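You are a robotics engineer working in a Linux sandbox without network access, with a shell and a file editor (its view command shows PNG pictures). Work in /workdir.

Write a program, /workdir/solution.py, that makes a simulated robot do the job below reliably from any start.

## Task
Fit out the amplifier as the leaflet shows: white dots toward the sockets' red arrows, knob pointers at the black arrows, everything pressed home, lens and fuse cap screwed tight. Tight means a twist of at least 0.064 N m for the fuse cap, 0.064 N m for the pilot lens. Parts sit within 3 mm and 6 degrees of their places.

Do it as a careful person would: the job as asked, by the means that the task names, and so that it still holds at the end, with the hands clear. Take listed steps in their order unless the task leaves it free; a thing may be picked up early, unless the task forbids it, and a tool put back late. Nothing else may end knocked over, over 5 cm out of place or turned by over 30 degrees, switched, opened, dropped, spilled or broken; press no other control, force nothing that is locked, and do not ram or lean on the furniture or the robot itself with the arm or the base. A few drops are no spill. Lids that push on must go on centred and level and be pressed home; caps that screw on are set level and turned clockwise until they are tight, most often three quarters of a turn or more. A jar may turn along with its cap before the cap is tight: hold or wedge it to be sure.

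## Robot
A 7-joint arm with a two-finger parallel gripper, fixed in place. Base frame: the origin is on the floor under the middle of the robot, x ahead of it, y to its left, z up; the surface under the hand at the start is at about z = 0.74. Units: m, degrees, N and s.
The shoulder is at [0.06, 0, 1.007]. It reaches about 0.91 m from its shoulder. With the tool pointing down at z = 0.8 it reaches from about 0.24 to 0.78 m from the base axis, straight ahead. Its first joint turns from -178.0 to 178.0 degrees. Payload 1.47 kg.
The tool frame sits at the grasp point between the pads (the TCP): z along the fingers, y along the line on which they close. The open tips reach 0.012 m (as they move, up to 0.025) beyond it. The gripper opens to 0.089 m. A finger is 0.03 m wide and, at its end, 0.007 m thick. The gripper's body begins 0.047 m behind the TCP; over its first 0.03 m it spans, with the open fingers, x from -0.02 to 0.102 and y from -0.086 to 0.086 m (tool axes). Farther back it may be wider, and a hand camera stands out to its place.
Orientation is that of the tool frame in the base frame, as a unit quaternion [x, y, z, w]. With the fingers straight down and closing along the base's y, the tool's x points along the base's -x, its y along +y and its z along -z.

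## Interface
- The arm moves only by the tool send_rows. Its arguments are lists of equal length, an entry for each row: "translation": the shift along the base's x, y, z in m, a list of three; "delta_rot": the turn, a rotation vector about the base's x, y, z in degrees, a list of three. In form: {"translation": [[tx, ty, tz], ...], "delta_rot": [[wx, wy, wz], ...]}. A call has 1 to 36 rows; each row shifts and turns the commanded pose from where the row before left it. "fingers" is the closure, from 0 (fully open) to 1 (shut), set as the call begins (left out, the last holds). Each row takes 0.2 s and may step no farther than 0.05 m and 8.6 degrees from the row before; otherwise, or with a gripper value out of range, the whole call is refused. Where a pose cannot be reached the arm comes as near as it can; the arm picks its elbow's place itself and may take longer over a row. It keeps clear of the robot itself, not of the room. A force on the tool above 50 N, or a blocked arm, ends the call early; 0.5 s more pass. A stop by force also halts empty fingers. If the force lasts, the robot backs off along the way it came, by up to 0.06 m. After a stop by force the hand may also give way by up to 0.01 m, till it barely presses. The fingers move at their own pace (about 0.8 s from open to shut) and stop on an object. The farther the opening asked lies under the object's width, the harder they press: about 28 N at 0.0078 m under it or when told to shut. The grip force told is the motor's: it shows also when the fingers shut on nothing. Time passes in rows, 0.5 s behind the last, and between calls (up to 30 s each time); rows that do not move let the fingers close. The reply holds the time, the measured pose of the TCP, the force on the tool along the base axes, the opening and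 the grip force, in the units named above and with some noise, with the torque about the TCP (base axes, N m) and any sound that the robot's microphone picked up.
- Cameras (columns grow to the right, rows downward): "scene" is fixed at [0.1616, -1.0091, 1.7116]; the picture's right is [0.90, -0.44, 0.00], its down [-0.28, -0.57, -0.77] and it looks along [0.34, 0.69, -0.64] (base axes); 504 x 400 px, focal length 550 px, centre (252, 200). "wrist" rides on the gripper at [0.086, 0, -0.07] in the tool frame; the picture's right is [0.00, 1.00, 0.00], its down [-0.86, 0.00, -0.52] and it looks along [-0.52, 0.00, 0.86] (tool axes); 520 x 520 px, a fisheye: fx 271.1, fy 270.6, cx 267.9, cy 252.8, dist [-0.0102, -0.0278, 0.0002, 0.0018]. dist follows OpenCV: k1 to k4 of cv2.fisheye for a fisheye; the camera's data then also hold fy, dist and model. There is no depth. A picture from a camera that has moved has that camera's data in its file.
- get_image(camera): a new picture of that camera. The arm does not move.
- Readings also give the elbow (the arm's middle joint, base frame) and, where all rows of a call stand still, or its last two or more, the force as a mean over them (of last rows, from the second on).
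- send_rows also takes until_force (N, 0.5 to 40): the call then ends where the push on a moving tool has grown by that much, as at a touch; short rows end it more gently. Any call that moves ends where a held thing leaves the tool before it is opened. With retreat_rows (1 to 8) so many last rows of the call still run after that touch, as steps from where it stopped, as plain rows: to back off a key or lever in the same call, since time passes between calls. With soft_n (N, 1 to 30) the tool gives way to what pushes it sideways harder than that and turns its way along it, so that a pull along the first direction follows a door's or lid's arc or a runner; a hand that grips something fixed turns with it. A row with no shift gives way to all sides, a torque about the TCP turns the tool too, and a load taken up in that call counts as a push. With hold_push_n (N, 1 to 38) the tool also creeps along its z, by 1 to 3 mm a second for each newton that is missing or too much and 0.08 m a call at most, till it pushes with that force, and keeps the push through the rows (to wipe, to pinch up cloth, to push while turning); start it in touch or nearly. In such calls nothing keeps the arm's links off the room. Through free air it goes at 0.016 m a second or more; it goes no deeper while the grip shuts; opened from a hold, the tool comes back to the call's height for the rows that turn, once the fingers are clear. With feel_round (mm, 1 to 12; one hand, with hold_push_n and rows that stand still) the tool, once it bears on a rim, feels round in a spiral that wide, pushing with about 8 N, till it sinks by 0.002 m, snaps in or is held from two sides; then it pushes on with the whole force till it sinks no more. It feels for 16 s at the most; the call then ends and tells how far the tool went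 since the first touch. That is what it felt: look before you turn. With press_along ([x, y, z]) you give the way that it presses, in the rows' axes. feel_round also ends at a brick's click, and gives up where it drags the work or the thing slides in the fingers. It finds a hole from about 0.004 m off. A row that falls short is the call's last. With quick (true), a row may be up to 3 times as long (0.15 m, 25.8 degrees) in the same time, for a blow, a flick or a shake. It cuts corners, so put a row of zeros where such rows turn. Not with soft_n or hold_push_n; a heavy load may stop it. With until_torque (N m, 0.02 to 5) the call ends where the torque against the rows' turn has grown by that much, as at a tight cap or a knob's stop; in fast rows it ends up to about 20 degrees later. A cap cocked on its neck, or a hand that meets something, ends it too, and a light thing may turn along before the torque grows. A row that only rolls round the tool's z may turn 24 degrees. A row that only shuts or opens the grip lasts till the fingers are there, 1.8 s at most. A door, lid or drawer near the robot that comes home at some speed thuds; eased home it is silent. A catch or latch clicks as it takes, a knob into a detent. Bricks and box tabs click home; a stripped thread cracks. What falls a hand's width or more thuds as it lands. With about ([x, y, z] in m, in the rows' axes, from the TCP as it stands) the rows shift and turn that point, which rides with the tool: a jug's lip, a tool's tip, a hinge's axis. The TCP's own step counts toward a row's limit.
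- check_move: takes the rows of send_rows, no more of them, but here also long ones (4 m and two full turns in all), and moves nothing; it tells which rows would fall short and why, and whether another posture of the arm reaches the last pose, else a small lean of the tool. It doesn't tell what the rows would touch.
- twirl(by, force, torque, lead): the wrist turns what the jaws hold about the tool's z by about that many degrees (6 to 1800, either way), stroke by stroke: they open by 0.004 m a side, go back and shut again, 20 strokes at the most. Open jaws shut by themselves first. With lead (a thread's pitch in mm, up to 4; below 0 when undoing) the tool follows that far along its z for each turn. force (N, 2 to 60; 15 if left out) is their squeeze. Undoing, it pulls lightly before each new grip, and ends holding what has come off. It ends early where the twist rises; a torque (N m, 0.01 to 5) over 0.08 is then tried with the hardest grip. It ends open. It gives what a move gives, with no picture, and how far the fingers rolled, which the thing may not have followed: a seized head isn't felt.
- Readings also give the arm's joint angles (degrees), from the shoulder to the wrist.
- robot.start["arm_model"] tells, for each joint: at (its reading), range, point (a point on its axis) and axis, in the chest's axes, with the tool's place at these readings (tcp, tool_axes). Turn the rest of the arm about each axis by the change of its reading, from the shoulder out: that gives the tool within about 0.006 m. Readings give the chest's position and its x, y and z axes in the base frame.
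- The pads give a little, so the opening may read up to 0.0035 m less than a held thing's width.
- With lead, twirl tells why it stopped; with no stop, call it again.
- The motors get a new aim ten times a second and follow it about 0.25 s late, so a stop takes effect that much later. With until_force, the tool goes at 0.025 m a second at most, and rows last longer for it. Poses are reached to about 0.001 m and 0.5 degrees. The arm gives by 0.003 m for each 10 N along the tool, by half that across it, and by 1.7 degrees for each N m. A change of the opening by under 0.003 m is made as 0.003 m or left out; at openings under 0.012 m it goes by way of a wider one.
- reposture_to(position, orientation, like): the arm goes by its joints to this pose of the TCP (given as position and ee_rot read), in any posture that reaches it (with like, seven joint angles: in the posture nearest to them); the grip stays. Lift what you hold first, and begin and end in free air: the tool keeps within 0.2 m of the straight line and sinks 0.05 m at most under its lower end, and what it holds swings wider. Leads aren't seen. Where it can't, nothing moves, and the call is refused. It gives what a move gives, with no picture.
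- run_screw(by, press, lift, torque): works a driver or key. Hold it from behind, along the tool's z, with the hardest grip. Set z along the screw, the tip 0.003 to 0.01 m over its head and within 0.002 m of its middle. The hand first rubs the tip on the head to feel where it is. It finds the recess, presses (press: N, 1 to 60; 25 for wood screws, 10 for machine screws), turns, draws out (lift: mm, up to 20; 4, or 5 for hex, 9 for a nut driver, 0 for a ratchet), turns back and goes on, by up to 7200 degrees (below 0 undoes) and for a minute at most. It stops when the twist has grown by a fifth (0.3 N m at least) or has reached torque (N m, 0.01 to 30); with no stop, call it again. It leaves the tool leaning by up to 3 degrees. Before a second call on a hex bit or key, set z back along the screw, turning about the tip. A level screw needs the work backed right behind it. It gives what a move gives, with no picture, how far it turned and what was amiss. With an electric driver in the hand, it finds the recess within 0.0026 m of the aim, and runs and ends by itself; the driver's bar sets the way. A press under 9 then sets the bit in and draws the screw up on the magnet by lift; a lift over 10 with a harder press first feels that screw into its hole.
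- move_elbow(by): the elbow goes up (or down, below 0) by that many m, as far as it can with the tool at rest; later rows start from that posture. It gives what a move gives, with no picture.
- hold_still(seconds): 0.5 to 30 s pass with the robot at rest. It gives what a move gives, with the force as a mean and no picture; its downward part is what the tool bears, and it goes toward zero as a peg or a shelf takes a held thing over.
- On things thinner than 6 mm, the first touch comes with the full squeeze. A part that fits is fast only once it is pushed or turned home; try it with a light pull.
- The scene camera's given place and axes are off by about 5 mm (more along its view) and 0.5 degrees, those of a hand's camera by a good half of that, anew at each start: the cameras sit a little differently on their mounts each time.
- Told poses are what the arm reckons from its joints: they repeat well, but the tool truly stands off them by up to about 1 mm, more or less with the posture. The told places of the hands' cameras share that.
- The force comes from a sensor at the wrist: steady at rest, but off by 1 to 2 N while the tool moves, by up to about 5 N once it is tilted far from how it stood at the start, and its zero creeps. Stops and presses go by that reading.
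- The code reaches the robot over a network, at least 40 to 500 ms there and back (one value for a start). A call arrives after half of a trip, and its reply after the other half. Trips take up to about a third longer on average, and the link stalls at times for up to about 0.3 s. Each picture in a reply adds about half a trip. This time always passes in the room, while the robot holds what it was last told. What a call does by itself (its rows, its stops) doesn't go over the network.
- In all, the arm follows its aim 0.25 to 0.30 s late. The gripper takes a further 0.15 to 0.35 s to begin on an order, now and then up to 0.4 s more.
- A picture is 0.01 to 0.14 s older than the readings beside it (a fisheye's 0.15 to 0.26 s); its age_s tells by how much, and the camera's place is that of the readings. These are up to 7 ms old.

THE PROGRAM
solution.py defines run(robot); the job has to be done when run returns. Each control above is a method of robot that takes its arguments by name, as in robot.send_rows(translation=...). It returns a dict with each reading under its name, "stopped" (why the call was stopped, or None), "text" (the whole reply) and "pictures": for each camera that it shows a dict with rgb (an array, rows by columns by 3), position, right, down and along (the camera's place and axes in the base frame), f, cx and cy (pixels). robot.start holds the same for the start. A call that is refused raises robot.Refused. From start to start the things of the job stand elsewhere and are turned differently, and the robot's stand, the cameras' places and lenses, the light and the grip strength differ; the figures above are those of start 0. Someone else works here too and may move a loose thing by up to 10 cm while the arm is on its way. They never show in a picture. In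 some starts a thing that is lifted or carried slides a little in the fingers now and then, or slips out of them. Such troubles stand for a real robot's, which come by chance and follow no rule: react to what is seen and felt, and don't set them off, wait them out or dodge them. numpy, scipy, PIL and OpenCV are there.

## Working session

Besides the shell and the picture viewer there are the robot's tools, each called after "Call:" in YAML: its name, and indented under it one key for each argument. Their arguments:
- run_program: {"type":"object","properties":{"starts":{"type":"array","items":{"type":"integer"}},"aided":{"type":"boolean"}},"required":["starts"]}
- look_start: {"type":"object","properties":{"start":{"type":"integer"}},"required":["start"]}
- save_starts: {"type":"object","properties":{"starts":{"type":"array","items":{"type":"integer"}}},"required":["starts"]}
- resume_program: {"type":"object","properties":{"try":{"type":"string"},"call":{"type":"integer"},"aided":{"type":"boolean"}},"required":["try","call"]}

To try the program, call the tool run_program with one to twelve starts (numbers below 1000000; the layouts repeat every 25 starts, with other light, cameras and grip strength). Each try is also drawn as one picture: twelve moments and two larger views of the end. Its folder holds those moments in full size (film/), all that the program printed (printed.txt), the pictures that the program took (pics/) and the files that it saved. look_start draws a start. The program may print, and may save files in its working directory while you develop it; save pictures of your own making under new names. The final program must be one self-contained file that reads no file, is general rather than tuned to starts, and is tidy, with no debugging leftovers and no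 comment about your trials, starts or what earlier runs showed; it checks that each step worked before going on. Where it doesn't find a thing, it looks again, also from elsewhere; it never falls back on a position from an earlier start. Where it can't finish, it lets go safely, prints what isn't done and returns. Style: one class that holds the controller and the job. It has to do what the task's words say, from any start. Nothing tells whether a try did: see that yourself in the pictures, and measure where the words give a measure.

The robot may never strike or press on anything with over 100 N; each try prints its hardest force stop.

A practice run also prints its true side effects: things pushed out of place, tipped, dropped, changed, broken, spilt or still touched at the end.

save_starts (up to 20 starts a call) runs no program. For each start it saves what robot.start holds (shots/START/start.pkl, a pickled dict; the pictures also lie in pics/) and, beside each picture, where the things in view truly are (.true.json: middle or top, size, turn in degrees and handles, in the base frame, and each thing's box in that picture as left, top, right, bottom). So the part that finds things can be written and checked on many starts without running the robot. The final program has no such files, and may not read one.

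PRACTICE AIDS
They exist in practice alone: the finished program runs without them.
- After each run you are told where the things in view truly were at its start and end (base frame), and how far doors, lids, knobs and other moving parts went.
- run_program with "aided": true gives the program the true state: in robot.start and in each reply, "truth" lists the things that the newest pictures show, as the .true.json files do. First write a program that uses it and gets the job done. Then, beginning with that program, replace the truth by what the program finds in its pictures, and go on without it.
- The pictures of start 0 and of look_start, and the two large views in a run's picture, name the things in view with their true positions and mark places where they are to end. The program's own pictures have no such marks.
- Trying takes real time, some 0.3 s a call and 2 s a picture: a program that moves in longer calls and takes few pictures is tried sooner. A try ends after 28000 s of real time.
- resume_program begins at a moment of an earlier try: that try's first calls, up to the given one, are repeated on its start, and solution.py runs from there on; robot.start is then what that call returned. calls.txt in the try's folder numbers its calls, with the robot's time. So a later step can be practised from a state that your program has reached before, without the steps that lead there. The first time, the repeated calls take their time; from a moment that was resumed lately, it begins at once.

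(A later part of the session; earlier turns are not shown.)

```bash
cd /workdir && cat src/80_job.py src/90_run.py exp/full.py
```

```text
    # ------------------------------------------------------------------------------ fetching a part

    def examine(self, part):
        """Finds a part, and which way round it is."""
        views = self.locate(part)
        if part.kind is SHIELD:
            self.find_open_end(part)
        elif part.kind is KNOB and abs(part.at[2, 2]) > 0.99:
            self.find_pointer(part, views)

    def plan_stand(self, part, shunned=None):
        """The next hop toward a place where a part stands in the open."""
        solids = self.solids(part)
        hop = self.plan_hop(part, *self.stands(part, solids, shunned or part), solids)
        hop.final = False
        return hop if np.isfinite(hop.cost) else self.plan_escape(part, solids)

    def can_take(self, part, solids):
        return any(np.isfinite(self.ease_of(grips, part.at @ grips.rolls, solids)).any()
                   for grips in [part.kind.usual] + part.kind.spares)

    def move_away(self, other, part):
        """Takes a neighbour away from a part; tells whether there was a way to."""
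        if not self.can_take(other, self.solids(other)):
            return False
        self.examine(other)
        hop = self.plan_stand(other, part)
        if np.isfinite(hop.cost) and self.take(hop):
            self.set_down(hop.end)
        return np.isfinite(hop.cost)

    def make_room(self, part):
        """Moves the neighbour that keeps the fingers from a part; else nudges the part; else moves any neighbour.

        Where none of that can be done, the hand is allowed to pass closer to things, as it feels its way in.
        """
        others = [other for other in self.parts if other is not part and not other.fitted and other.at is not None]
        body = placed(part.at, part.kind.solids)
        gaps = [distance(apply(other.at, other.kind.skin), body, 99).min() for other in others]
        near = [others[index] for index in np.argsort(gaps) if gaps[index] < 70]
        if not (any(self.can_take(part, self.solids(part, other)) and self.move_away(other, part) for other in near)
                or self.nudge(part) or any(other.kind is not FUSE and self.move_away(other, part) for other in near)
                or any(self.nudge(other) for other in near)):
            self.margin -= MARGIN
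            if self.margin < -MARGIN:
                self.margin = MARGIN
                raise RuntimeError(f"no way to take the {part.kind.name}")

    def plan_next(self, part, goal, may_move):
        """The next hop of a part on its way to its place; it may be moved first where that gives a better hold."""
        kind, solids = part.kind, self.solids(part)
        if kind in (GUARD, FUSE):
            hop = self.plan_hop(part, goal @ kind.usual.rolls, lean(-kind.usual.holds[:, :3, 2]) / 20, solids)
            return hop if np.isfinite(hop.cost) else self.plan_escape(part, solids)
        if lean(part.at[:3, 2]) > 8 or (kind.keyed and not self.find_dot(part)):
            return self.plan_stand(part)
        hop = (self.plan_screw if kind in (CAP, LENS) else self.plan_fit)(part, goal, solids)
        if not np.isfinite(hop.least):
            raise RuntimeError(f"the hand can't reach the {kind.name}'s place")
        may_lean = kind in STANDERS and not self.on_open_ground(kind, part.at[:3, 3], self.support(part))
        if not np.isfinite(hop.cost) or (may_move and (may_lean or hop.cost > hop.least + 4)):
            other = self.plan_stand(part)
            hop = other if np.isfinite(other.cost) else hop
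        return hop

    def fetch(self, part, goal):
        """Takes a part in a hold that suits its place, after standing it up or giving it room where need be.

        Where two holds have gone wrong with it, it is first nudged to another place.
        """
        may_move = True
        for _ in range(14):
            self.examine(part)
            if len(part.failed) > 2 * len(part.nudges) + 1 and self.nudge(part):
                continue
            hop = self.plan_next(part, goal, may_move)
            if not np.isfinite(hop.cost):
                self.make_room(part)
            elif self.take(hop):
                if hop.final:
                    return hop
                may_move &= lean(hop.start[:3, 2]) > 8
                self.set_down(hop.end)
        raise RuntimeError(f"the {part.kind.name} couldn't be taken the right way")

    # ------------------------------------------------------------------------------ the steps

    def mark_error(self, part):
        """How far the dot or the pointer of a part in its place is off its arrow."""
        wanted = heading(part.at[:3, 0])
        if part.kind.keyed:
            dot, facing = self.look_for_dot(part, wanted)
            if dot is None or abs(wrap(dot - facing)) > 40:
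                return 0  # with no clear sight of the dot, the socket's key vouches for the valve that it let in
            return wrap(dot - wanted)
        pointer = self.pointer_in(self.look(apply(part.at, KNOB.height * Z), 130, self.solids()), part.at)
        if pointer is None:
            raise RuntimeError("the knob's pointer isn't seen")
        return wrap(pointer - wanted)

    def align(self, part, tool):
        """Turns a valve or a knob that was let go at a tool pose, and sits loosely, till its mark is right."""
        for _ in range(3):
            error = self.mark_error(part)
            if abs(error) < 2.8:
                return
            self.approach(tool, tool @ pose(-STANDOFF * Z), self.solids(), self.hop.opening)
            self.move(pose(Z) @ tool, step=5, until_force=5)
            self.grip(self.hop.width - 9)
            self.twist(part.at[:3, 3], -np.clip(0.8 * error, -15, 15), step=2, until_torque=0.1)
            self.grip(self.hop.opening)
            self.move(self.aim @ pose(-STANDOFF * Z), step=10)
        if abs(self.mark_error(part)) > 5.5:
            raise RuntimeError(f"the {part.kind.name} doesn't point to its arrow")

    def put_in(self, part, goal, entry, rim):
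        """Sets a part that isn't screwed into its place, the right way round."""
        self.seat(self.fetch(part, goal).end, entry, rim, 8 if part.kind is FUSE else 11)
        if part.kind is FUSE and not self.is_hemmed_in():
            raise RuntimeError("the fuse went down beside its holder")
        tool = self.aim
        self.let_go(goal)
        if part.kind.keyed or part.kind is KNOB:
            self.align(part, tool)

    def screw_on(self, part, goal, entry, rim):
        """Sets the lens or the fuse cap on its neck and turns it, stroke by stroke, till it is tight."""
        hop = self.fetch(part, goal)
        start = self.catch_thread(hop, entry, rim)
        axis, part.at, self.held, self.load = goal[:3, 3], goal, None, np.zeros((0, 4))
        self.grip(hop.opening)
        for _ in range(int(1500 / hop.stroke)):
            self.twist(axis, self.turned(start), step=8)
            zero = self.torque(axis)
            self.grip(hop.width - 9)
            gripped = abs(self.width() - hop.width) < 4.5
            torque = self.tighten(axis, start, hop.stroke, zero) if gripped else zero
            self.grip(hop.opening)
            if not gripped:
                break
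            # The sensor's zero shifts as the hand turns, so the twist is measured against the open hand again.
            if torque - zero > TIGHT and torque - self.torque(axis) > TIGHT:
                self.move(self.aim @ pose(-STANDOFF * Z), step=10)
                return
        raise RuntimeError(f"the {part.kind.name} didn't get tight")

    def is_home(self, part):
        """Presses a push fit home, and feels whether the top of the part is as low as it should be."""
        height = self.press(apply(part.at, part.kind.height * Z), 0 if part.kind in (FUSE, LENS, CAP) else 42)
        highest = 3 if "snap" in self.heard or part.kind is FUSE else 1.8
        self.heard.discard("snap")
        return -4 < height < highest

    # ------------------------------------------------------------------------------ the job

    @staticmethod
    def steps():
        """The leaflet's steps: the kind of part, its pose on the chassis, and two heights above that pose.

        From the first of them on the part may touch; below the second it has found its way in.
        """
        valves = zip((RECTIFIER, CAPACITOR, PREAMP, PREAMP, POWER, POWER), SOCKETS)
        steps = ([(kind, pose((*place, VALVE_FOOT)) @ HALF_TURN, 13, 7) for kind, place in valves]
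                 + [(SHIELD, pose((*place, 805)), 72, 8) for place in SOCKETS[2:4]]
                 + [(GUARD, pose((*np.mean(BUSHES, 0), 803)) @ turn(Z, 90), 50, 9),
                    (FUSE, pose((*HOLDER, 806)), 19, 12),
                    (LENS, pose((*LAMP, 807)), 12, 5.2), (CAP, pose((*HOLDER, 818)), 22, 5.6)]
                 + [(KNOB, pose((*place, 806)), 15, 8) for place in SHAFTS])
        return [SimpleNamespace(kind=kind, place=place, entry=entry, rim=rim, part=None, done=False)
                for kind, place, entry, rim in steps]

    def put_back(self):
        """Gets rid of the held part, on the bare table or where it came from."""
        ways = [self.lay_aside, lambda: self.set_down(self.hop.start)]
        if self.held.kind in (GUARD, FUSE):
            ways.reverse()
        for way in ways:
            try:
                self.check_hold()
                self.shift(70 * Z, step=5, until_force=25)
                self.check_hold()
                return way()
            except RuntimeError:
                if self.held is None:
                    return
        self.shift(-170 * Z, step=5, until_force=4)
        self.let_go(self.tool() @ self.in_hand)

    def recover(self):
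        """Frees the hand after a step has gone wrong."""
        self.rest()
        self.aim = self.tool()
        if self.hop is not None:
            self.hop.part.failed.append(self.hop.hold)
        if self.held is not None:
            self.put_back()
        self.shift(30 * Z, step=5, until_force=15)
        self.hop = None

    def carry_out(self, step):
        """Does one step, with whichever loose part of its kind is handiest, and tries again where it goes wrong."""
        parts = [part for part in self.parts if part.kind is step.kind and (not part.fitted or part is step.part)]
        parts.sort(key=lambda part: -1 if part is step.part else 200 if part.at is None else lean(part.at[:3, 2]))
        fit = self.screw_on if step.kind in (LENS, CAP) else self.put_in
        for attempt in range(10):
            part = parts[0]
            try:
                self.check_chassis()
                if not part.fitted:
                    fit(part, self.amp @ step.place, step.entry, step.rim)
                    step.part, part.fitted, self.hop = part, True, None
                if self.is_home(part):
                    step.done = True
                    return
                step.part, part.fitted = None, False
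                raise RuntimeError(f"the {part.kind.name} isn't home")
            except self.troubles as trouble:
                print(f"{trouble}; trying again")
                self.recover()
                if attempt % 2 and (part.at is None or np.linalg.norm((part.at - self.amp @ step.place)[:3, 3]) > 30):
                    parts.append(parts.pop(0))
        raise RuntimeError(f"the {step.kind.name} couldn't be fitted")

    def reopen(self, steps):
        """After something was heard to pop loose, every push fit that can still be pressed counts as not done."""
        self.heard.clear()
        for step in steps:
            if step.done and step.kind not in (FUSE, LENS, CAP):
                top = apply(step.part.at, step.kind.height * Z)
                step.done = distance(top[None], self.part_solids(step.part))[0] < 0
                if step.done:
                    print(f"something popped loose; a covered {step.kind.name} can't be checked again")

    def first_look(self):
        """Finds all the parts, and makes sure from close by of those that the survey leaves in doubt."""
        views = self.survey(SURVEYS[0])
        for part in self.parts:
            if part.kind is not FUSE and (part.at is None or part.quality < part.kind.least + 0.05):
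                try:
                    self.locate(part)
                    self.take_stock(views, part)
                except RuntimeError as trouble:
                    print(f"{trouble}; it will be sought again in its turn")

    def work(self):
        """Does the leaflet's steps in their order, and prints those that are left undone."""
        steps = self.steps()
        try:
            self.find_kit()
            self.first_look()
            for _ in range(4 * len(steps)):
                if not all(step.done for step in steps):
                    self.carry_out(next(step for step in steps if not step.done))
                if "pop" in self.heard:
                    self.reopen(steps)
        except self.troubles as trouble:
            print(f"stopped: {trouble}")
        if self.held is not None:
            self.shift(-250 * Z, step=8, until_force=4)
            self.grip(self.hop.opening)
        self.shift(80 * Z, until_force=15)
        undone = [step.kind.name for step in steps if not step.done]
        print("not done: " + ", ".join(undone) if undone else "the amplifier is fitted out")


def run(robot):
    AmplifierJob(robot).work()

def run(robot):
    r, j = begin(robot)
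    fk = j.find_kit
    def find():
        fk(); pickle.dump((j.amp, j.eye), open('cal.pkl', 'wb')); log('KIT', j.amp[:3, 3], heading(j.amp[:, 0]))
    j.find_kit = find
    try:
        j.work()
        for y in (70, -70): j.look(apply(j.amp, (-20, y, PLATE + 30)), 230, j.solids(), 0.5 * j.amp[:3, 0] - Z)
    except Exception:
        log(traceback.format_exc()[-900:])
    state(j); log('CPU', time.process_time(), 'RSS', __import__('resource').getrusage(0).ru_maxrss // 1000)
```

```bash
cd /workdir && ls runs | grep -E "^(027|028|035)" | tr '\n' ' '; sh build.sh exp/full.py; cat src/dev.py | head -120
```

```text
027_start25 027_start26 027_start27 027_start28 027_start29 027_start30 027_start31 027_start32 027_start33 027_start34 027_start35 027_start49 028_start36 028_start37 028_start38 028_start39 028_start40 028_start41 028_start42 028_start43 028_start44 028_start46 028_start47 028_start48 035_start11 035_start121 035_start122 035_start38 035_start39 035_start41 035_start43 035_start45 035_start46 035_start47 035_start6 035_start8 2222 solution.py

import pickle, time, os, traceback
np.set_printoptions(precision=1, suppress=True, linewidth=200)
cv2.setNumThreads(1)
def log(*a):
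    with open('log.txt', 'a') as f: print(*a, file=f)
SKIP = ('clock', 'position', 'ee_rot', 'force', 'moment', 'grip_width', 'finger_force', 'joint angles', 'elbow', 'chest position', 'chest axes', "joints allow a turn about the tool's z of")
class Proxy:
    def __init__(s, robot):
        s.r = robot; s.start = robot.start; s.Refused = robot.Refused; s.n = 0; s.pics = 0; s.truth = robot.start.get('truth'); s.last = robot.start; s.job = None; s.known = {}
        pickle.dump(dict(robot.start), open('start.pkl', 'wb'))
    def __getattr__(s, name):
        f = getattr(s.r, name)
        def call(**k):
            try: o = f(**k)
            except s.Refused as e:
                log('   REFUSED', name, str(e)[:200]); raise
            s.n += 1
            if o.get('truth'): s.truth = o['truth']
            if name == 'get_image':
                with open('views.pkl', 'ab') as g: pickle.dump((s.n, dict(o), {a: b for a, b in s.last.items() if a != 'pictures'}), g)
                log('   #%d pic%d %s' % (s.n, s.pics, k['camera'])); s.pics += 1
                for t in o.get('truth') or []:
                    c = 1000 * np.array(t['centre']); old = s.known.setdefault(t['name'], [])
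                    if any(np.linalg.norm(c - x) < 2.5 for x in old): continue
                    if s.pics > 11 and t['name'] in list(TRUE.values()) + ['amplifier chassis']: log('MOVED', t['name'], K(s.job, c), 'tilt', t.get('tilt'), 'yaw', t.get('yaw'), 'call', s.n)
                    old.append(c)
                return o
            if 'position' in o: s.last = o
            extra = [x[:140] for x in o['text'].split('\n') if x.split(':')[0] not in SKIP and not x.startswith('mean force')]
            if name != 'hold_still' and 'position' in o:
                p = 1000 * np.array(o['position'])
                if s.job is not None and s.job.amp is not None: p = apply(invert(s.job.amp), p)
                opts = {a: (round(b, 3) if isinstance(b, float) else b) for a, b in k.items() if a not in ('translation', 'delta_rot', 'position', 'orientation', 'like')}
                if name == 'reposture_to':
                    log('   #%d t%.0f swing K%s q%s dq%.0f' % (s.n, o['clock'], p.round(), np.round(o['joint angles']).astype(int), np.abs(np.array(o['joint angles']) - k['like']).max()), extra or '')
                else:
                    log('   #%d t%.0f %s K%s F%s w%.1f/%.0f' % (s.n, o['clock'], name[:5], p, np.array(o['force']), 1000 * o['grip_width'], o['finger_force']), opts or '', extra or '')
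            return o
        return call

TRUE = {'capacitor': 'plug-in capacitor', 'rectifier': 'rectifier valve', 'preamp valve': 'preamp valve', 'power valve': 'power valve', 'shield': 'valve shield', 'guard': 'valve guard', 'fuse cap': 'fuse cap', 'lens': 'pilot lens', 'knob': 'pointer knob', 'fuse': 'cartridge fuse'}
def K(j, p): return apply(invert(j.amp), p)
def truth_of(j, kind, c):
    T = [t for t in (j.robot.truth or []) if t['name'] == TRUE[kind.name] or (kind is FUSE and 'cartridge' in t['name'])]
    if not T: return ''
    t = min(T, key=lambda t: np.linalg.norm(1000 * np.array(t['centre']) - c))
    return 'TRUE d%s tilt %s yaw %s ft %s' % (1000 * np.array(t['centre']) - c, t.get('tilt'), t.get('yaw'), t.get('foot_top_z'))
def state(j):
    with open('state.pkl', 'ab') as g:
        pickle.dump(dict(n=j.robot.n, amp=j.amp, bench=j.bench, eye=j.eye, bare=j.bare, white=j.white, parts=[{a: b for a, b in vars(p).items() if a != 'kind'} for p in j.parts]), g)
def load_state(j, path, n):
    with open(path, 'rb') as g:
        while True:
            try: s = pickle.load(g)
            except EOFError: break
            if s['n'] <= n: best = s
    for a in ('amp', 'bench', 'eye', 'bare', 'white'): setattr(j, a, best[a])
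    for p, d in zip(j.parts, best['parts']): vars(p).update(d)
def show(j, x):
    if isinstance(x, SimpleNamespace):
        if hasattr(x, 'kind'): return x.kind.name
        if hasattr(x, 'cost'): return x.part.kind.name[:5] + ' hop(%.1f/%.1f %s)' % (x.cost, getattr(x, 'least', 0), 'final' if x.final else 'rest')
        return '.'
    if callable(x): return '.'
    if isinstance(x, np.ndarray): return str(K(j, x[:3, 3])) if x.shape == (4, 4) else (str(x) if x.size < 5 else '.')
    if isinstance(x, (float, np.floating)): return '%.2f' % x
    if isinstance(x, (list, tuple)): return '.'
    return str(x)
def traced(name):
    f = getattr(AmplifierJob, name)
    def g(j, *a, **k):
        t = time.process_time()
        if name in ('put_in', 'screw_on', 'take', 'survey', 'recover', 'nudge', 'make_room', 'reopen', 'align'): log('>', name, *[show(j, x) for x in a], 'call', j.robot.n); state(j)
        try: o = f(j, *a, **k)
        except RuntimeError as e:
            log('!', name, e); raise
        if name == 'travel': return o
        extra = ''
        p = a[0] if a and hasattr(a[0], 'kind') else None
        if name in ('locate', 'find_dot') and p.at is not None:
            extra = 'K%s tilt %.0f head %.1f q%.2f ' % (K(j, middle(p.kind, p.at)), lean(p.at[:3, 2]), heading(p.at[:3, 0]), getattr(p, 'quality', 0)) + truth_of(j, p.kind, middle(p.kind, p.at))
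        if name == 'mark_error': log('POINTER', o, truth_of(j, p.kind, p.at[:3, 3])); return o
        if name == 'tighten': log('STROKE %.0f %.3f' % (j.turned(a[1]), o - a[3]), j.reading['force']); j.firm = o if o - a[3] > TIGHT else None; return o
        if name == 'torque':
            if getattr(j, 'firm', None) is not None: log('TIGHT %.3f' % (j.firm - o)); j.firm = None
            return o
        if name in ('seat', 'lower') and j.held: extra = 'above %.1f' % j.above(a[0])
        if name == 'press': extra = str(j.heard)
        if name == 'plan_nudge': log('< plan_nudge', show(j, o[0]), o[1]); return o
        if name in ('put_in', 'screw_on', 'take', 'recover', 'nudge', 'make_room', 'reopen', 'align'): return o
        if name == 'dot_in': extra = '%s from %.0f' % (o[0] and round(float(o[0]), 1), o[1])
        if name.startswith('plan_'):
            h = o.hold; p = o.part; extra = 'lean %d>%d end K%s' % (lean(-(o.start @ h)[:3, 2]), lean(-(o.end @ h)[:3, 2]), K(j, middle(p.kind, o.end)).round()) + ' pitch %d %s' % (lean(-h[:3, 2]), getattr(o, 'stroke', ''))
        if name == 'check_chassis': extra = '%s %.2f' % (j.amp[:3, 3], heading(j.amp[:, 0]))
        if name == 'survey': extra = ' '.join('%s%s%.2f' % (q.kind.name[:3], None if q.at is None else K(j, middle(q.kind, q.at))[:2].round().astype(int), q.quality) for q in j.parts if not q.fitted)
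        log('<', name, '' if o is None or name == 'dot_in' else show(j, o), extra, 'cpu%.0f' % (time.process_time() - t) if time.process_time() - t > 2 else '')
        if name in ('locate', 'survey', 'find_dot', 'press'): state(j)
        return o
    setattr(AmplifierJob, name, g)
for _n in vars(AmplifierJob).copy():
    if _n in 'put_in screw_on reopen align mark_error tighten torque travel recover nudge make_room drive plan_nudge take press survey locate find_dot confirm dot_in plan_hop plan_escape lay_aside plan_fit check_chassis lower seat end_is_closed plan_screw'.split(): traced(_n)
def begin(robot):
    r = Proxy(robot); j = AmplifierJob(r); r.job = j
    return r, j
def one(j, kind): return [p for p in j.parts if p.kind is kind and not p.fitted][0]
def check(j, p):
    j.look(middle(p.kind, p.at), 170, j.solids(), j.amp[:3, 0] - Z); log('END', p.kind.name, truth_of(j, p.kind, middle(p.kind, p.at)))
```

Call:
run_program:
  starts: [146,171,136,125,126,127,128,129,137,140,142,144]
  aided: true

```text
start 146: the program ran to its end; ended at 3088 s after 1418 calls; force stops 0; side effects: none; picture: runs/036_start146/film.png
truly, at the start (base frame, m): plug-in capacitor middle [0.717, 0.026, 0.764], turned -163.0 degrees; rectifier valve middle [0.756, -0.179, 0.766], turned -4.0 degrees; preamp valve middle [0.65, 0.027, 0.763], turned -58.0 degrees; preamp valve middle [0.902, 0.133, 0.755], turned -174.0 degrees; power valve middle [0.742, -0.338, 0.763], turned 110.0 degrees; power valve middle [0.39, -0.357, 0.755], turned 158.0 degrees; valve shield middle [0.537, 0.163, 0.767], turned 101.0 degrees; valve shield middle [0.736, 0.148, 0.767], turned -169.0 degrees; valve guard middle [0.69, -0.475, 0.798], turned 0.0 degrees;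 fuse cap middle [0.51, -0.442, 0.76], turned 123.0 degrees; pilot lens middle [0.522, -0.504, 0.757], turned 178.0 degrees; pointer knob middle [0.594, 0.071, 0.756], turned 39.0 degrees; pointer knob middle [0.566, 0.024, 0.756], turned -40.0 degrees; pointer knob middle [0.542, 0.095, 0.756], turned -80.0 degrees; amplifier chassis middle [0.615, -0.17, 0.809], turned -90.0 degrees
truly, at the end (base frame, m): plug-in capacitor middle [0.678, -0.138, 0.845], turned -90.0 degrees; rectifier valve middle [0.678, -0.202, 0.855], turned -90.0 degrees; power valve middle [0.608, -0.27, 0.85], turned -91.0 degrees; power valve middle [0.608, -0.216, 0.85], turned -90.0 degrees; valve shield middle [0.608, -0.045, 0.843], turned -6.0 degrees; valve shield middle [0.608, -0.108, 0.843], turned -37.0 degrees; valve guard middle [0.608, -0.243, 0.855], turned 90.0 degrees; fuse cap middle [0.552, -0.288, 0.83], turned 88.0 degrees; pilot lens middle [0.552, -0.225, 0.817], turned 145.0 degrees; pointer knob middle [0.552, -0.16, 0.816], turned -90.0 degrees; pointer knob middle [0.552, -0.05, 0.816], turned -88.0 degrees; pointer knob middle [0.552, -0.105, 0.816], turned -92.0 degrees; amplifier chassis middle [0.616, -0.17, 0.809], turned -90.0 degrees; brown kit board middle [0.655, -0.17, 0.757], turned -90.0 degrees; amplifier leaflet middle [0.93, -0.42, 0.873], turned -90.0 degrees
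a move was stopped: the held thing left the tool; the commanded pose is now the measured one; trying again
the amplifier is fitted out

start 171: the program ran to its end; ended at 2562 s after 1318 calls; force stops 0; side effects: none; picture: runs/036_start171/film.png
truly, at the start (base frame, m): plug-in capacitor middle [0.717, 0.026, 0.764], turned -163.0 degrees; rectifier valve middle [0.756, -0.179, 0.766], turned -4.0 degrees; preamp valve middle [0.65, 0.027, 0.763], turned -58.0 degrees; preamp valve middle [0.902, 0.133, 0.755], turned -174.0 degrees; power valve middle [0.742, -0.338, 0.763], turned 110.0 degrees; power valve middle [0.39, -0.357, 0.755], turned 158.0 degrees; valve shield middle [0.537, 0.163, 0.767], turned 101.0 degrees; valve shield middle [0.736, 0.148, 0.767], turned -169.0 degrees; valve guard middle [0.69, -0.475, 0.798], turned 0.0 degrees; fuse cap middle [0.51, -0.442, 0.76], turned 123.0 degrees; pilot lens middle [0.522, -0.504, 0.757], turned 178.0 degrees; pointer knob middle [0.594, 0.071, 0.756], turned 39.0 degrees; pointer knob middle [0.566, 0.024, 0.756], turned -40.0 degrees; pointer knob middle [0.542, 0.095, 0.756], turned -80.0 degrees; amplifier chassis middle [0.615, -0.17, 0.809], turned -90.0 degrees
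truly, at the end (base frame, m): plug-in capacitor middle [0.676, -0.138, 0.845], turned -91.0 degrees; rectifier valve middle [0.676, -0.202, 0.855], turned -90.0 degrees; power valve middle [0.606, -0.27, 0.85], turned -91.0 degrees; power valve middle [0.606, -0.216, 0.85], turned -92.0 degrees; valve shield middle [0.606, -0.045, 0.843], turned -36.0 degrees; valve shield middle [0.606, -0.108, 0.843], turned 9.0 degrees; valve guard middle [0.606, -0.243, 0.855], turned 90.0 degrees; fuse cap middle [0.55, -0.288, 0.83], turned -178.0 degrees; pilot lens middle [0.55, -0.225, 0.817], turned -157.0 degrees; pointer knob middle [0.55, -0.16, 0.816], turned -90.0 degrees; pointer knob middle [0.55, -0.05, 0.816], turned -91.0 degrees; pointer knob middle [0.55, -0.105, 0.816], turned -89.0 degrees; amplifier chassis middle [0.614, -0.17, 0.809], turned -90.0 degrees; brown kit board middle [0.654, -0.17, 0.757], turned -90.0 degrees; amplifier leaflet middle [0.93, -0.42, 0.873], turned -90.0 degrees
the preamp valve slipped out of the fingers; trying again
the amplifier is fitted out

start 136: the program ran to its end; ended at 2569 s after 1315 calls; force stops 0; side effects: none; picture: runs/036_start136/film.png
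truly, at the start (base frame, m): plug-in capacitor middle [0.7, 0.205, 0.789], turned -102.0 degrees; rectifier valve middle [0.727, -0.099, 0.766], turned 147.0 degrees; preamp valve middle [0.707, 0.118, 0.763], turned -154.0 degrees; preamp valve middle [0.668, 0.264, 0.763], turned -79.0 degrees; power valve middle [0.634, -0.199, 0.763], turned 84.0 degrees; power valve middle [0.537, -0.212, 0.763], turned 109.0 degrees; valve shield middle [0.559, 0.247, 0.768], turned 152.0 degrees; valve shield middle [0.694, 0.328, 0.767], turned 76.0 degrees; valve guard middle [0.681, -0.268, 0.783], turned -115.0 degrees; fuse cap middle [0.49, -0.28, 0.76], turned -90.0 degrees; pilot lens middle [0.473, -0.368, 0.757], turned 2.0 degrees; pointer knob middle [0.55, 0.19, 0.756], turned -65.0 degrees; pointer knob middle [0.442, 0.114, 0.749], turned -4.0 degrees; pointer knob middle [0.507, 0.305, 0.756], turned 33.0 degrees; amplifier chassis middle [0.565, -0.02, 0.809], turned -90.0 degrees; brown kit board middle [0.605, -0.02, 0.757], turned -90.0 degrees
truly, at the end (base frame, m): plug-in capacitor middle [0.627, 0.012, 0.845], turned -91.0 degrees; rectifier valve middle [0.627, -0.052, 0.855], turned -90.0 degrees; preamp valve middle [0.557, 0.042, 0.84], turned -89.0 degrees; preamp valve middle [0.557, 0.105, 0.84], turned -90.0 degrees; power valve middle [0.557, -0.066, 0.85], turned -91.0 degrees; power valve middle [0.557, -0.12, 0.85], turned -90.0 degrees; valve shield middle [0.557, 0.042, 0.843], turned 68.0 degrees; valve shield middle [0.557, 0.105, 0.843], turned 37.0 degrees; valve guard middle [0.557, -0.093, 0.855], turned -90.0 degrees; fuse cap middle [0.501, -0.138, 0.83], turned -95.0 degrees; pilot lens middle [0.501, -0.075, 0.817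], turned -32.0 degrees; pointer knob middle [0.501, 0.045, 0.816], turned -89.0 degrees; pointer knob middle [0.501, -0.01, 0.816], turned -91.0 degrees; pointer knob middle [0.501, 0.1, 0.816], turned -89.0 degrees; amplifier chassis middle [0.565, -0.02, 0.809], turned -90.0 degrees; brown kit board middle [0.605, -0.02, 0.757], turned -90.0 degrees
the amplifier is fitted out

start 125: the program ran to its end; ended at 2506 s after 1283 calls; force stops 0; side effects: none; picture: runs/036_start125/film.png
truly, at the start (base frame, m): plug-in capacitor middle [0.704, 0.145, 0.765], turned 27.0 degrees; rectifier valve middle [0.696, 0.062, 0.766], turned 23.0 degrees; preamp valve middle [0.756, 0.225, 0.762], turned -95.0 degrees; preamp valve middle [0.658, 0.264, 0.763], turned -31.0 degrees; power valve middle [0.706, -0.017, 0.763], turned 64.0 degrees; power valve middle [0.555, -0.245, 0.794], turned -80.0 degrees; valve shield middle [0.524, 0.309, 0.768], turned 122.0 degrees; valve shield middle [0.674, 0.337, 0.766], turned 123.0 degrees; valve guard middle [0.686, -0.322, 0.77], turned -60.0 degrees; fuse cap middle [0.526, -0.304, 0.76], turned 91.0 degrees; pilot lens middle [0.515, -0.381, 0.753], turned -43.0 degrees; pointer knob middle [0.55, 0.19, 0.756], turned -65.0 degrees; pointer knob middle [0.492, 0.19, 0.756], turned -130.0 degrees; pointer knob middle [0.492, 0.245, 0.756], turned -80.0 degrees
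truly, at the end (base frame, m): plug-in capacitor middle [0.628, 0.012, 0.845], turned -91.0 degrees; rectifier valve middle [0.628, -0.052, 0.855], turned -91.0 degrees; preamp valve middle [0.558, 0.042, 0.84], turned -91.0 degrees; preamp valve middle [0.558, 0.105, 0.84], turned -89.0 degrees; power valve middle [0.558, -0.12, 0.85], turned -90.0 degrees; power valve middle [0.558, -0.066, 0.85], turned -90.0 degrees; valve shield middle [0.558, 0.105, 0.843], turned -53.0 degrees; valve shield middle [0.558, 0.042, 0.843], turned 66.0 degrees; valve guard middle [0.558, -0.093, 0.855], turned 90.0 degrees; fuse cap middle [0.502, -0.138, 0.83], turned 72.0 degrees; pilot lens middle [0.502, -0.075, 0.817], turned -161.0 degrees; pointer knob middle [0.502, -0.01, 0.816], turned -92.0 degrees; pointer knob middle [0.502, 0.1, 0.816], turned -92.0 degrees; pointer knob middle [0.502, 0.045, 0.816], turned -89.0 degrees; amplifier chassis middle [0.566, -0.02, 0.809], turned -90.0 degrees; brown kit board middle [0.606, -0.02, 0.757], turned -90.0 degrees
the amplifier is fitted out

start 126: the program ran to its end; ended at 2452 s after 1307 calls; force stops 0; side effects: none; picture: runs/036_start126/film.png
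truly, at the start (base frame, m): plug-in capacitor middle [0.795, -0.005, 0.756], turned -56.0 degrees; rectifier valve middle [0.726, -0.204, 0.766], turned -10.0 degrees; preamp valve middle [0.723, -0.08, 0.763], turned 104.0 degrees; preamp valve middle [0.521, 0.037, 0.763], turned -176.0 degrees; power valve middle [0.733, -0.394, 0.763], turned -145.0 degrees; power valve middle [0.369, -0.544, 0.755], turned -131.0 degrees; valve shield middle [0.52, 0.142, 0.766], turned 97.0 degrees; valve shield middle [0.651, 0.142, 0.766], turned 85.0 degrees; valve guard middle [0.64, -0.525, 0.798], turned 0.0 degrees; fuse cap middle [0.525, -0.465, 0.76], turned -145.0 degrees; pilot lens middle [0.518, -0.556, 0.757], turned -38.0 degrees; pointer knob middle [0.55, -0.01, 0.756], turned -65.0 degrees; pointer knob middle [0.445, 0.002, 0.753], turned 156.0 degrees; pointer knob middle [0.458, 0.099, 0.756], turned -119.0 degrees; amplifier chassis middle [0.565, -0.22, 0.809], turned -90.0 degrees; brown kit board middle [0.605, -0.22, 0.757], turned -90.0 degrees
truly, at the end (base frame, m): plug-in capacitor middle [0.626, -0.187, 0.845], turned -89.0 degrees; rectifier valve middle [0.626, -0.251, 0.855], turned -91.0 degrees; power valve middle [0.556, -0.265, 0.85], turned -90.0 degrees; power valve middle [0.556, -0.319, 0.85], turned -90.0 degrees; valve shield middle [0.557, -0.094, 0.843], turned 69.0 degrees; valve shield middle [0.556, -0.157, 0.843], turned -39.0 degrees; valve guard middle [0.556, -0.292, 0.855], turned 90.0 degrees; fuse cap middle [0.5, -0.337, 0.83], turned -104.0 degrees; pilot lens middle [0.5, -0.274, 0.817], turned -17.0 degrees; pointer knob middle [0.501, -0.099, 0.816], turned -89.0 degrees; pointer knob middle [0.5, -0.209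, 0.816], turned -90.0 degrees; pointer knob middle [0.5, -0.154, 0.816], turned -90.0 degrees; amplifier chassis middle [0.564, -0.219, 0.809], turned -90.0 degrees; brown kit board middle [0.604, -0.219, 0.757], turned -90.0 degrees
the amplifier is fitted out

start 127: the program ran to its end; ended at 2957 s after 1534 calls; force stops 0; side effects: none; picture: runs/036_start127/film.png
truly, at the start (base frame, m): plug-in capacitor middle [0.65, 0.244, 0.765], turned -116.0 degrees; rectifier valve middle [0.772, -0.187, 0.766], turned -59.0 degrees; preamp valve middle [0.691, 0.175, 0.763], turned -76.0 degrees; preamp valve middle [0.649, 0.317, 0.763], turned 74.0 degrees; power valve middle [0.754, -0.126, 0.763], turned 148.0 degrees; power valve middle [0.592, -0.272, 0.763], turned 63.0 degrees; valve shield middle [0.565, 0.288, 0.768], turned -112.0 degrees; valve shield middle [0.77, 0.264, 0.768], turned -121.0 degrees; valve guard middle [0.69, -0.325, 0.798], turned 0.0 degrees; fuse cap middle [0.567, -0.33, 0.76], turned -5.0 degrees; pilot lens middle [0.576, -0.403, 0.75], turned 165.0 degrees; pointer knob middle [0.589, 0.218, 0.756], turned -74.0 degrees; pointer knob middle [0.532, 0.226, 0.756], turned -144.0 degrees; pointer knob middle [0.497, 0.28, 0.753], turned 21.0 degrees; amplifier chassis middle [0.615, -0.02, 0.809], turned -90.0 degrees
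truly, at the end (base frame, m): plug-in capacitor middle [0.677, 0.011, 0.845], turned -89.0 degrees; rectifier valve middle [0.677, -0.053, 0.855], turned -90.0 degrees; power valve middle [0.607, -0.067, 0.85], turned -89.0 degrees; power valve middle [0.607, -0.121, 0.85], turned -92.0 degrees; valve shield middle [0.607, 0.104, 0.843], turned -39.0 degrees; valve shield middle [0.607, 0.041, 0.843], turned -36.0 degrees; valve guard middle [0.607, -0.094, 0.855], turned 90.0 degrees; fuse cap middle [0.551, -0.139, 0.83], turned -54.0 degrees; pilot lens middle [0.551, -0.076, 0.817], turned -89.0 degrees; pointer knob middle [0.551, 0.099, 0.816], turned -90.0 degrees; pointer knob middle [0.551, 0.044, 0.816], turned -91.0 degrees; pointer knob middle [0.496, 0.28, 0.753], turned 21.0 degrees; amplifier chassis middle [0.615, -0.021, 0.809], turned -90.0 degrees; brown kit board middle [0.655, -0.021, 0.757], turned -90.0 degrees; amplifier leaflet middle [0.93, -0.27, 0.873], turned -90.0 degrees
no way to take the knob; trying again
no way to take the knob; trying again
no way to take the knob; trying again
no way to take the knob; trying again
no way to take the knob; trying again
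no way to take the knob; trying again
no way to take the knob; trying again
no way to take the knob; trying again
no way to take the knob; trying again
no way to take the knob; trying again
stopped: the knob couldn't be fitted
not done: knob

start 128: the program ran to its end; ended at 2744 s after 1474 calls; force stops 0; side effects: none; picture: runs/036_start128/film.png
truly, at the start (base frame, m): plug-in capacitor middle [0.77, -0.022, 0.765], turned 23.0 degrees; rectifier valve middle [0.786, -0.284, 0.766], turned 136.0 degrees; preamp valve middle [0.695, 0.028, 0.763], turned 80.0 degrees; preamp valve middle [0.703, 0.143, 0.763], turned 170.0 degrees; power valve middle [0.767, -0.107, 0.763], turned -96.0 degrees; power valve middle [0.536, -0.347, 0.763], turned 84.0 degrees; valve shield middle [0.5, 0.308, 0.76], turned 106.0 degrees; valve shield middle [0.798, 0.145, 0.767], turned 118.0 degrees; valve guard middle [0.69, -0.475, 0.798], turned 0.0 degrees; fuse cap middle [0.554, -0.424, 0.76], turned 20.0 degrees; pilot lens middle [0.504, -0.523, 0.754], turned 133.0 degrees; pointer knob middle [0.612, 0.019, 0.756], turned 65.0 degrees; pointer knob middle [0.527, 0.021, 0.756], turned 43.0 degrees; pointer knob middle [0.577, 0.08, 0.756], turned 61.0 degrees; amplifier chassis middle [0.615, -0.17, 0.809], turned -90.0 degrees; brown kit board middle [0.655, -0.17, 0.757], turned -90.0 degrees
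truly, at the end (base frame, m): plug-in capacitor middle [0.676, -0.138, 0.845], turned -89.0 degrees; rectifier valve middle [0.676, -0.202, 0.855], turned -90.0 degrees; power valve middle [0.606, -0.216, 0.85], turned -90.0 degrees; power valve middle [0.606, -0.27, 0.85], turned -91.0 degrees; valve shield middle [0.606, -0.108, 0.843], turned -60.0 degrees; valve shield middle [0.606, -0.045, 0.843], turned -54.0 degrees; valve guard middle [0.606, -0.243, 0.855], turned 90.0 degrees; fuse cap middle [0.55, -0.288, 0.83], turned 60.0 degrees; pilot lens middle [0.55, -0.225, 0.817], turned -170.0 degrees; pointer knob middle [0.55, -0.105, 0.816], turned -91.0 degrees; pointer knob middle [0.55, -0.16, 0.816], turned -89.0 degrees; pointer knob middle [0.55, -0.05, 0.816], turned -91.0 degrees; amplifier chassis middle [0.614, -0.17, 0.809], turned -90.0 degrees; brown kit board middle [0.654, -0.17, 0.757], turned -90.0 degrees; amplifier leaflet middle [0.93, -0.42, 0.873], turned -90.0 degrees
a move was stopped: the held thing left the tool; the commanded pose is now the measured one; trying again
a move was stopped: the held thing left the tool; the commanded pose is now the measured one; trying again
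the amplifier is fitted out

start 129: the program ran to its end; ended at 2257 s after 1300 calls; force stops 0; side effects: none; picture: runs/036_start129/film.png
truly, at the start (base frame, m): plug-in capacitor middle [0.811, 0.116, 0.757], turned 66.0 degrees; rectifier valve middle [0.727, -0.27, 0.766], turned -46.0 degrees; preamp valve middle [0.707, -0.049, 0.763], turned -7.0 degrees; preamp valve middle [0.47, 0.116, 0.763], turned -152.0 degrees; power valve middle [0.58, -0.495, 0.763], turned -67.0 degrees; power valve middle [0.444, -0.475, 0.761], turned -108.0 degrees; valve shield middle [0.563, 0.101, 0.768], turned -126.0 degrees; valve shield middle [0.697, 0.119, 0.767], turned 154.0 degrees; valve guard middle [0.64, -0.525, 0.798], turned 0.0 degrees; fuse cap middle [0.49, -0.48, 0.76], turned -90.0 degrees; pilot lens middle [0.492, -0.622, 0.75], turned 174.0 degrees; pointer knob middle [0.538, 0.032, 0.756], turned 62.0 degrees; pointer knob middle [0.476, -0.019, 0.756], turned 16.0 degrees; pointer knob middle [0.469, 0.047, 0.756], turned 10.0 degrees
truly, at the end (base frame, m): plug-in capacitor middle [0.626, -0.187, 0.845], turned -91.0 degrees; rectifier valve middle [0.626, -0.251, 0.855], turned -91.0 degrees; power valve middle [0.556, -0.265, 0.85], turned -90.0 degrees; power valve middle [0.555, -0.319, 0.85], turned -91.0 degrees; valve shield middle [0.556, -0.094, 0.843], turned -113.0 degrees; valve shield middle [0.556, -0.157, 0.843], turned -67.0 degrees; valve guard middle [0.556, -0.292, 0.855], turned 90.0 degrees; fuse cap middle [0.499, -0.337, 0.83], turned -45.0 degrees; pilot lens middle [0.5, -0.274, 0.817], turned -164.0 degrees; pointer knob middle [0.5, -0.154, 0.816], turned -89.0 degrees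; pointer knob middle [0.5, -0.099, 0.816], turned -90.0 degrees; pointer knob middle [0.5, -0.209, 0.816], turned -91.0 degrees; amplifier chassis middle [0.564, -0.219, 0.809], turned -90.0 degrees; brown kit board middle [0.604, -0.219, 0.757], turned -90.0 degrees
the amplifier is fitted out

start 137: the program ran to its end; ended at 2586 s after 1399 calls; force stops 0; side effects: none; picture: runs/036_start137/film.png
truly, at the start (base frame, m): plug-in capacitor middle [0.7, 0.205, 0.789], turned -102.0 degrees; rectifier valve middle [0.718, -0.07, 0.766], turned 161.0 degrees; preamp valve middle [0.703, 0.141, 0.763], turned 169.0 degrees; preamp valve middle [0.625, 0.28, 0.784], turned -105.0 degrees; power valve middle [0.625, -0.245, 0.794], turned -108.0 degrees; power valve middle [0.555, -0.205, 0.763], turned 82.0 degrees; valve shield middle [0.614, 0.352, 0.765], turned 22.0 degrees; valve shield middle [0.683, 0.306, 0.767], turned -131.0 degrees; valve guard middle [0.7, -0.341, 0.77], turned -61.0 degrees; fuse cap middle [0.5, -0.295, 0.76], turned 104.0 degrees; pilot lens middle [0.49, -0.332, 0.757], turned -90.0 degrees; pointer knob middle [0.561, 0.171, 0.756], turned -156.0 degrees; pointer knob middle [0.447, 0.208, 0.753], turned 150.0 degrees; pointer knob middle [0.496, 0.343, 0.749], turned 162.0 degrees
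truly, at the end (base frame, m): plug-in capacitor middle [0.628, 0.012, 0.845], turned -89.0 degrees; rectifier valve middle [0.628, -0.052, 0.855], turned -90.0 degrees; preamp valve middle [0.558, 0.042, 0.84], turned -89.0 degrees; preamp valve middle [0.558, 0.105, 0.84], turned -90.0 degrees; power valve middle [0.558, -0.066, 0.85], turned -90.0 degrees; power valve middle [0.558, -0.12, 0.85], turned -90.0 degrees; valve shield middle [0.558, 0.042, 0.843], turned -117.0 degrees; valve shield middle [0.558, 0.105, 0.843], turned 38.0 degrees; valve guard middle [0.558, -0.093, 0.855], turned -90.0 degrees; fuse cap middle [0.502, -0.138, 0.83], turned 61.0 degrees; pilot lens middle [0.502, -0.075, 0.817], turned 147.0 degrees; pointer knob middle [0.502, 0.1, 0.816], turned -91.0 degrees; pointer knob middle [0.502, -0.01, 0.816], turned -90.0 degrees; pointer knob middle [0.502, 0.045, 0.816], turned -90.0 degrees; amplifier chassis middle [0.566, -0.02, 0.809], turned -90.0 degrees; brown kit board middle [0.606, -0.02, 0.757], turned -90.0 degrees
the lens didn't catch its thread; trying again
the lens didn't catch its thread; trying again
the lens didn't catch its thread; trying again
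the amplifier is fitted out

start 140: the program ran to its end; ended at 2684 s after 1281 calls; force stops 0; side effects: none; picture: runs/036_start140/film.png
truly, at the start (base frame, m): plug-in capacitor middle [0.724, -0.337, 0.764], turned 58.0 degrees; rectifier valve middle [0.64, -0.471, 0.766], turned -15.0 degrees; preamp valve middle [0.693, -0.262, 0.784], turned -115.0 degrees; preamp valve middle [0.67, -0.014, 0.755], turned 108.0 degrees; power valve middle [0.575, -0.545, 0.763], turned 40.0 degrees; power valve middle [0.325, -0.53, 0.794], turned -125.0 degrees; valve shield middle [0.865, -0.233, 0.759], turned 42.0 degrees; valve shield middle [0.711, -0.134, 0.767], turned 115.0 degrees; valve guard middle [0.329, -0.647, 0.798], turned -45.0 degrees; fuse cap middle [0.268, -0.552, 0.76], turned -95.0 degrees; pilot lens middle [0.224, -0.602, 0.757], turned -82.0 degrees; pointer knob middle [0.629, -0.219, 0.756], turned -110.0 degrees; pointer knob middle [0.528, -0.125, 0.749], turned -147.0 degrees; pointer knob middle [0.633, -0.1, 0.756], turned 65.0 degrees
truly, at the end (base frame, m): plug-in capacitor middle [0.558, -0.4, 0.845], turned -135.0 degrees; rectifier valve middle [0.513, -0.445, 0.855], turned -133.0 degrees; power valve middle [0.416, -0.444, 0.85], turned -136.0 degrees; power valve middle [0.454, -0.405, 0.85], turned -134.0 degrees; valve shield middle [0.575, -0.284, 0.843], turned -130.0 degrees; valve shield middle [0.53, -0.329, 0.843], turned 37.0 degrees; valve guard middle [0.435, -0.424, 0.855], turned -135.0 degrees; fuse cap middle [0.363, -0.417, 0.83], turned 32.0 degrees; pilot lens middle [0.408, -0.372, 0.817], turned 79.0 degrees; pointer knob middle [0.493, -0.287, 0.816], turned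 -135.0 degrees; pointer knob middle [0.532, -0.248, 0.816], turned -135.0 degrees; pointer knob middle [0.454, -0.326, 0.816], turned -135.0 degrees; amplifier chassis middle [0.492, -0.379, 0.809], turned -135.0 degrees; brown kit board middle [0.52, -0.407, 0.757], turned -135.0 degrees; amplifier leaflet middle [0.537, -0.778, 0.873], turned -135.0 degrees
the amplifier is fitted out

start 142: the program ran to its end; ended at 2664 s after 1380 calls; force stops 0; side effects: none; picture: runs/036_start142/film.png
truly, at the start (base frame, m): plug-in capacitor middle [0.719, 0.146, 0.765], turned 54.0 degrees; rectifier valve middle [0.62, -0.202, 0.765], turned -77.0 degrees; preamp valve middle [0.67, 0.209, 0.763], turned -73.0 degrees; preamp valve middle [0.636, 0.312, 0.763], turned 41.0 degrees; power valve middle [0.746, -0.081, 0.763], turned -164.0 degrees; power valve middle [0.485, -0.498, 0.755], turned -105.0 degrees; valve shield middle [0.764, 0.3, 0.766], turned -1.0 degrees; valve shield middle [0.533, 0.24, 0.768], turned -165.0 degrees; valve guard middle [0.622, -0.313, 0.77], turned -176.0 degrees; fuse cap middle [0.49, -0.28, 0.76], turned -90.0 degrees; pilot lens middle [0.49, -0.332, 0.757], turned -90.0 degrees; pointer knob middle [0.55, 0.19, 0.756], turned -65.0 degrees; pointer knob middle [0.477, 0.176, 0.756], turned 28.0 degrees; pointer knob middle [0.476, 0.325, 0.756], turned -74.0 degrees
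truly, at the end (base frame, m): plug-in capacitor middle [0.628, 0.011, 0.845], turned -90.0 degrees; rectifier valve middle [0.628, -0.053, 0.855], turned -87.0 degrees; preamp valve middle [0.558, 0.041, 0.84], turned -92.0 degrees; preamp valve middle [0.558, 0.104, 0.84], turned -90.0 degrees; power valve middle [0.558, -0.067, 0.85], turned -89.0 degrees; power valve middle [0.558, -0.121, 0.85], turned -90.0 degrees; valve shield middle [0.558, 0.104, 0.843], turned -81.0 degrees; valve shield middle [0.558, 0.041, 0.843], turned -52.0 degrees; valve guard middle [0.558, -0.094, 0.855], turned -90.0 degrees; fuse cap middle [0.502, -0.139, 0.83], turned -143.0 degrees; pilot lens middle [0.502, -0.076, 0.817], turned -111.0 degrees; pointer knob middle [0.502, -0.011, 0.816], turned -91.0 degrees; pointer knob middle [0.502, 0.099, 0.816], turned -90.0 degrees; pointer knob middle [0.502, 0.044, 0.816], turned -91.0 degrees; amplifier chassis middle [0.566, -0.021, 0.809], turned -90.0 degrees; brown kit board middle [0.605, -0.02, 0.757], turned -90.0 degrees
the amplifier is fitted out

start 144: the program ran to its end; ended at 2689 s after 1552 calls; force stops 0; side effects: amp shield1 on the floor; picture: runs/036_start144/film.png
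truly, at the start (base frame, m): plug-in capacitor middle [0.728, 0.049, 0.764], turned -118.0 degrees; rectifier valve middle [0.77, -0.193, 0.766], turned -47.0 degrees; preamp valve middle [0.646, 0.094, 0.763], turned 171.0 degrees; preamp valve middle [0.612, 0.143, 0.763], turned -129.0 degrees; power valve middle [0.803, -0.339, 0.762], turned -50.0 degrees; power valve middle [0.418, -0.513, 0.755], turned -134.0 degrees; valve shield middle [0.594, 0.215, 0.767], turned 133.0 degrees; valve shield middle [0.721, 0.172, 0.767], turned 130.0 degrees; valve guard middle [0.58, -0.409, 0.77], turned -110.0 degrees; fuse cap middle [0.511, -0.383, 0.76], turned -81.0 degrees; pilot lens middle [0.545, -0.466, 0.757], turned -89.0 degrees; pointer knob middle [0.6, 0.09, 0.756], turned -65.0 degrees; pointer knob middle [0.553, 0.083, 0.756], turned 24.0 degrees; pointer knob middle [0.533, 0.171, 0.756], turned -153.0 degrees
truly, at the end (base frame, m): plug-in capacitor middle [0.677, -0.088, 0.845], turned -89.0 degrees; rectifier valve middle [0.677, -0.152, 0.855], turned -91.0 degrees; preamp valve middle [0.607, 0.005, 0.84], turned -90.0 degrees; preamp valve middle [0.607, -0.058, 0.84], turned -90.0 degrees; power valve middle [0.607, -0.22, 0.85], turned -94.0 degrees; power valve middle [0.607, -0.166, 0.85], turned -89.0 degrees; valve shield middle [0.119, 0.427, 0.02], turned 114.0 degrees; valve shield middle [0.607, 0.005, 0.843], turned -25.0 degrees; valve guard middle [0.58, -0.409, 0.77], turned -110.0 degrees; fuse cap middle [0.511, -0.383, 0.76], turned -81.0 degrees; pilot lens middle [0.545, -0.467, 0.757], turned -90.0 degrees; pointer knob middle [0.553, 0.083, 0.756], turned 24.0 degrees; amplifier chassis middle [0.615, -0.12,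 0.809], turned -90.0 degrees; brown kit board middle [0.655, -0.12, 0.757], turned -90.0 degrees; amplifier leaflet middle [0.93, -0.37, 0.873], turned -90.0 degrees
the preamp valve slipped out of the fingers; trying again
the preamp valve wasn't found; trying again
no clear way for the arm; trying again
no clear way for the arm; trying again
no clear way for the arm; trying again
no clear way for the arm; trying again
the power valve slipped out of the fingers; trying again
the fingers missed the shield; trying again
the fingers missed the shield; trying again
the fingers missed the shield; trying again
the fingers missed the shield; trying again
the fingers missed the shield; trying again
the fingers missed the shield; trying again
the fingers missed the shield; trying again
the fingers missed the shield; trying again
the fingers missed the shield; trying again
the fingers missed the shield; trying again
stopped: the shield couldn't be fitted
not done: shield, guard, fuse, lens, fuse cap, knob, knob, knob
```

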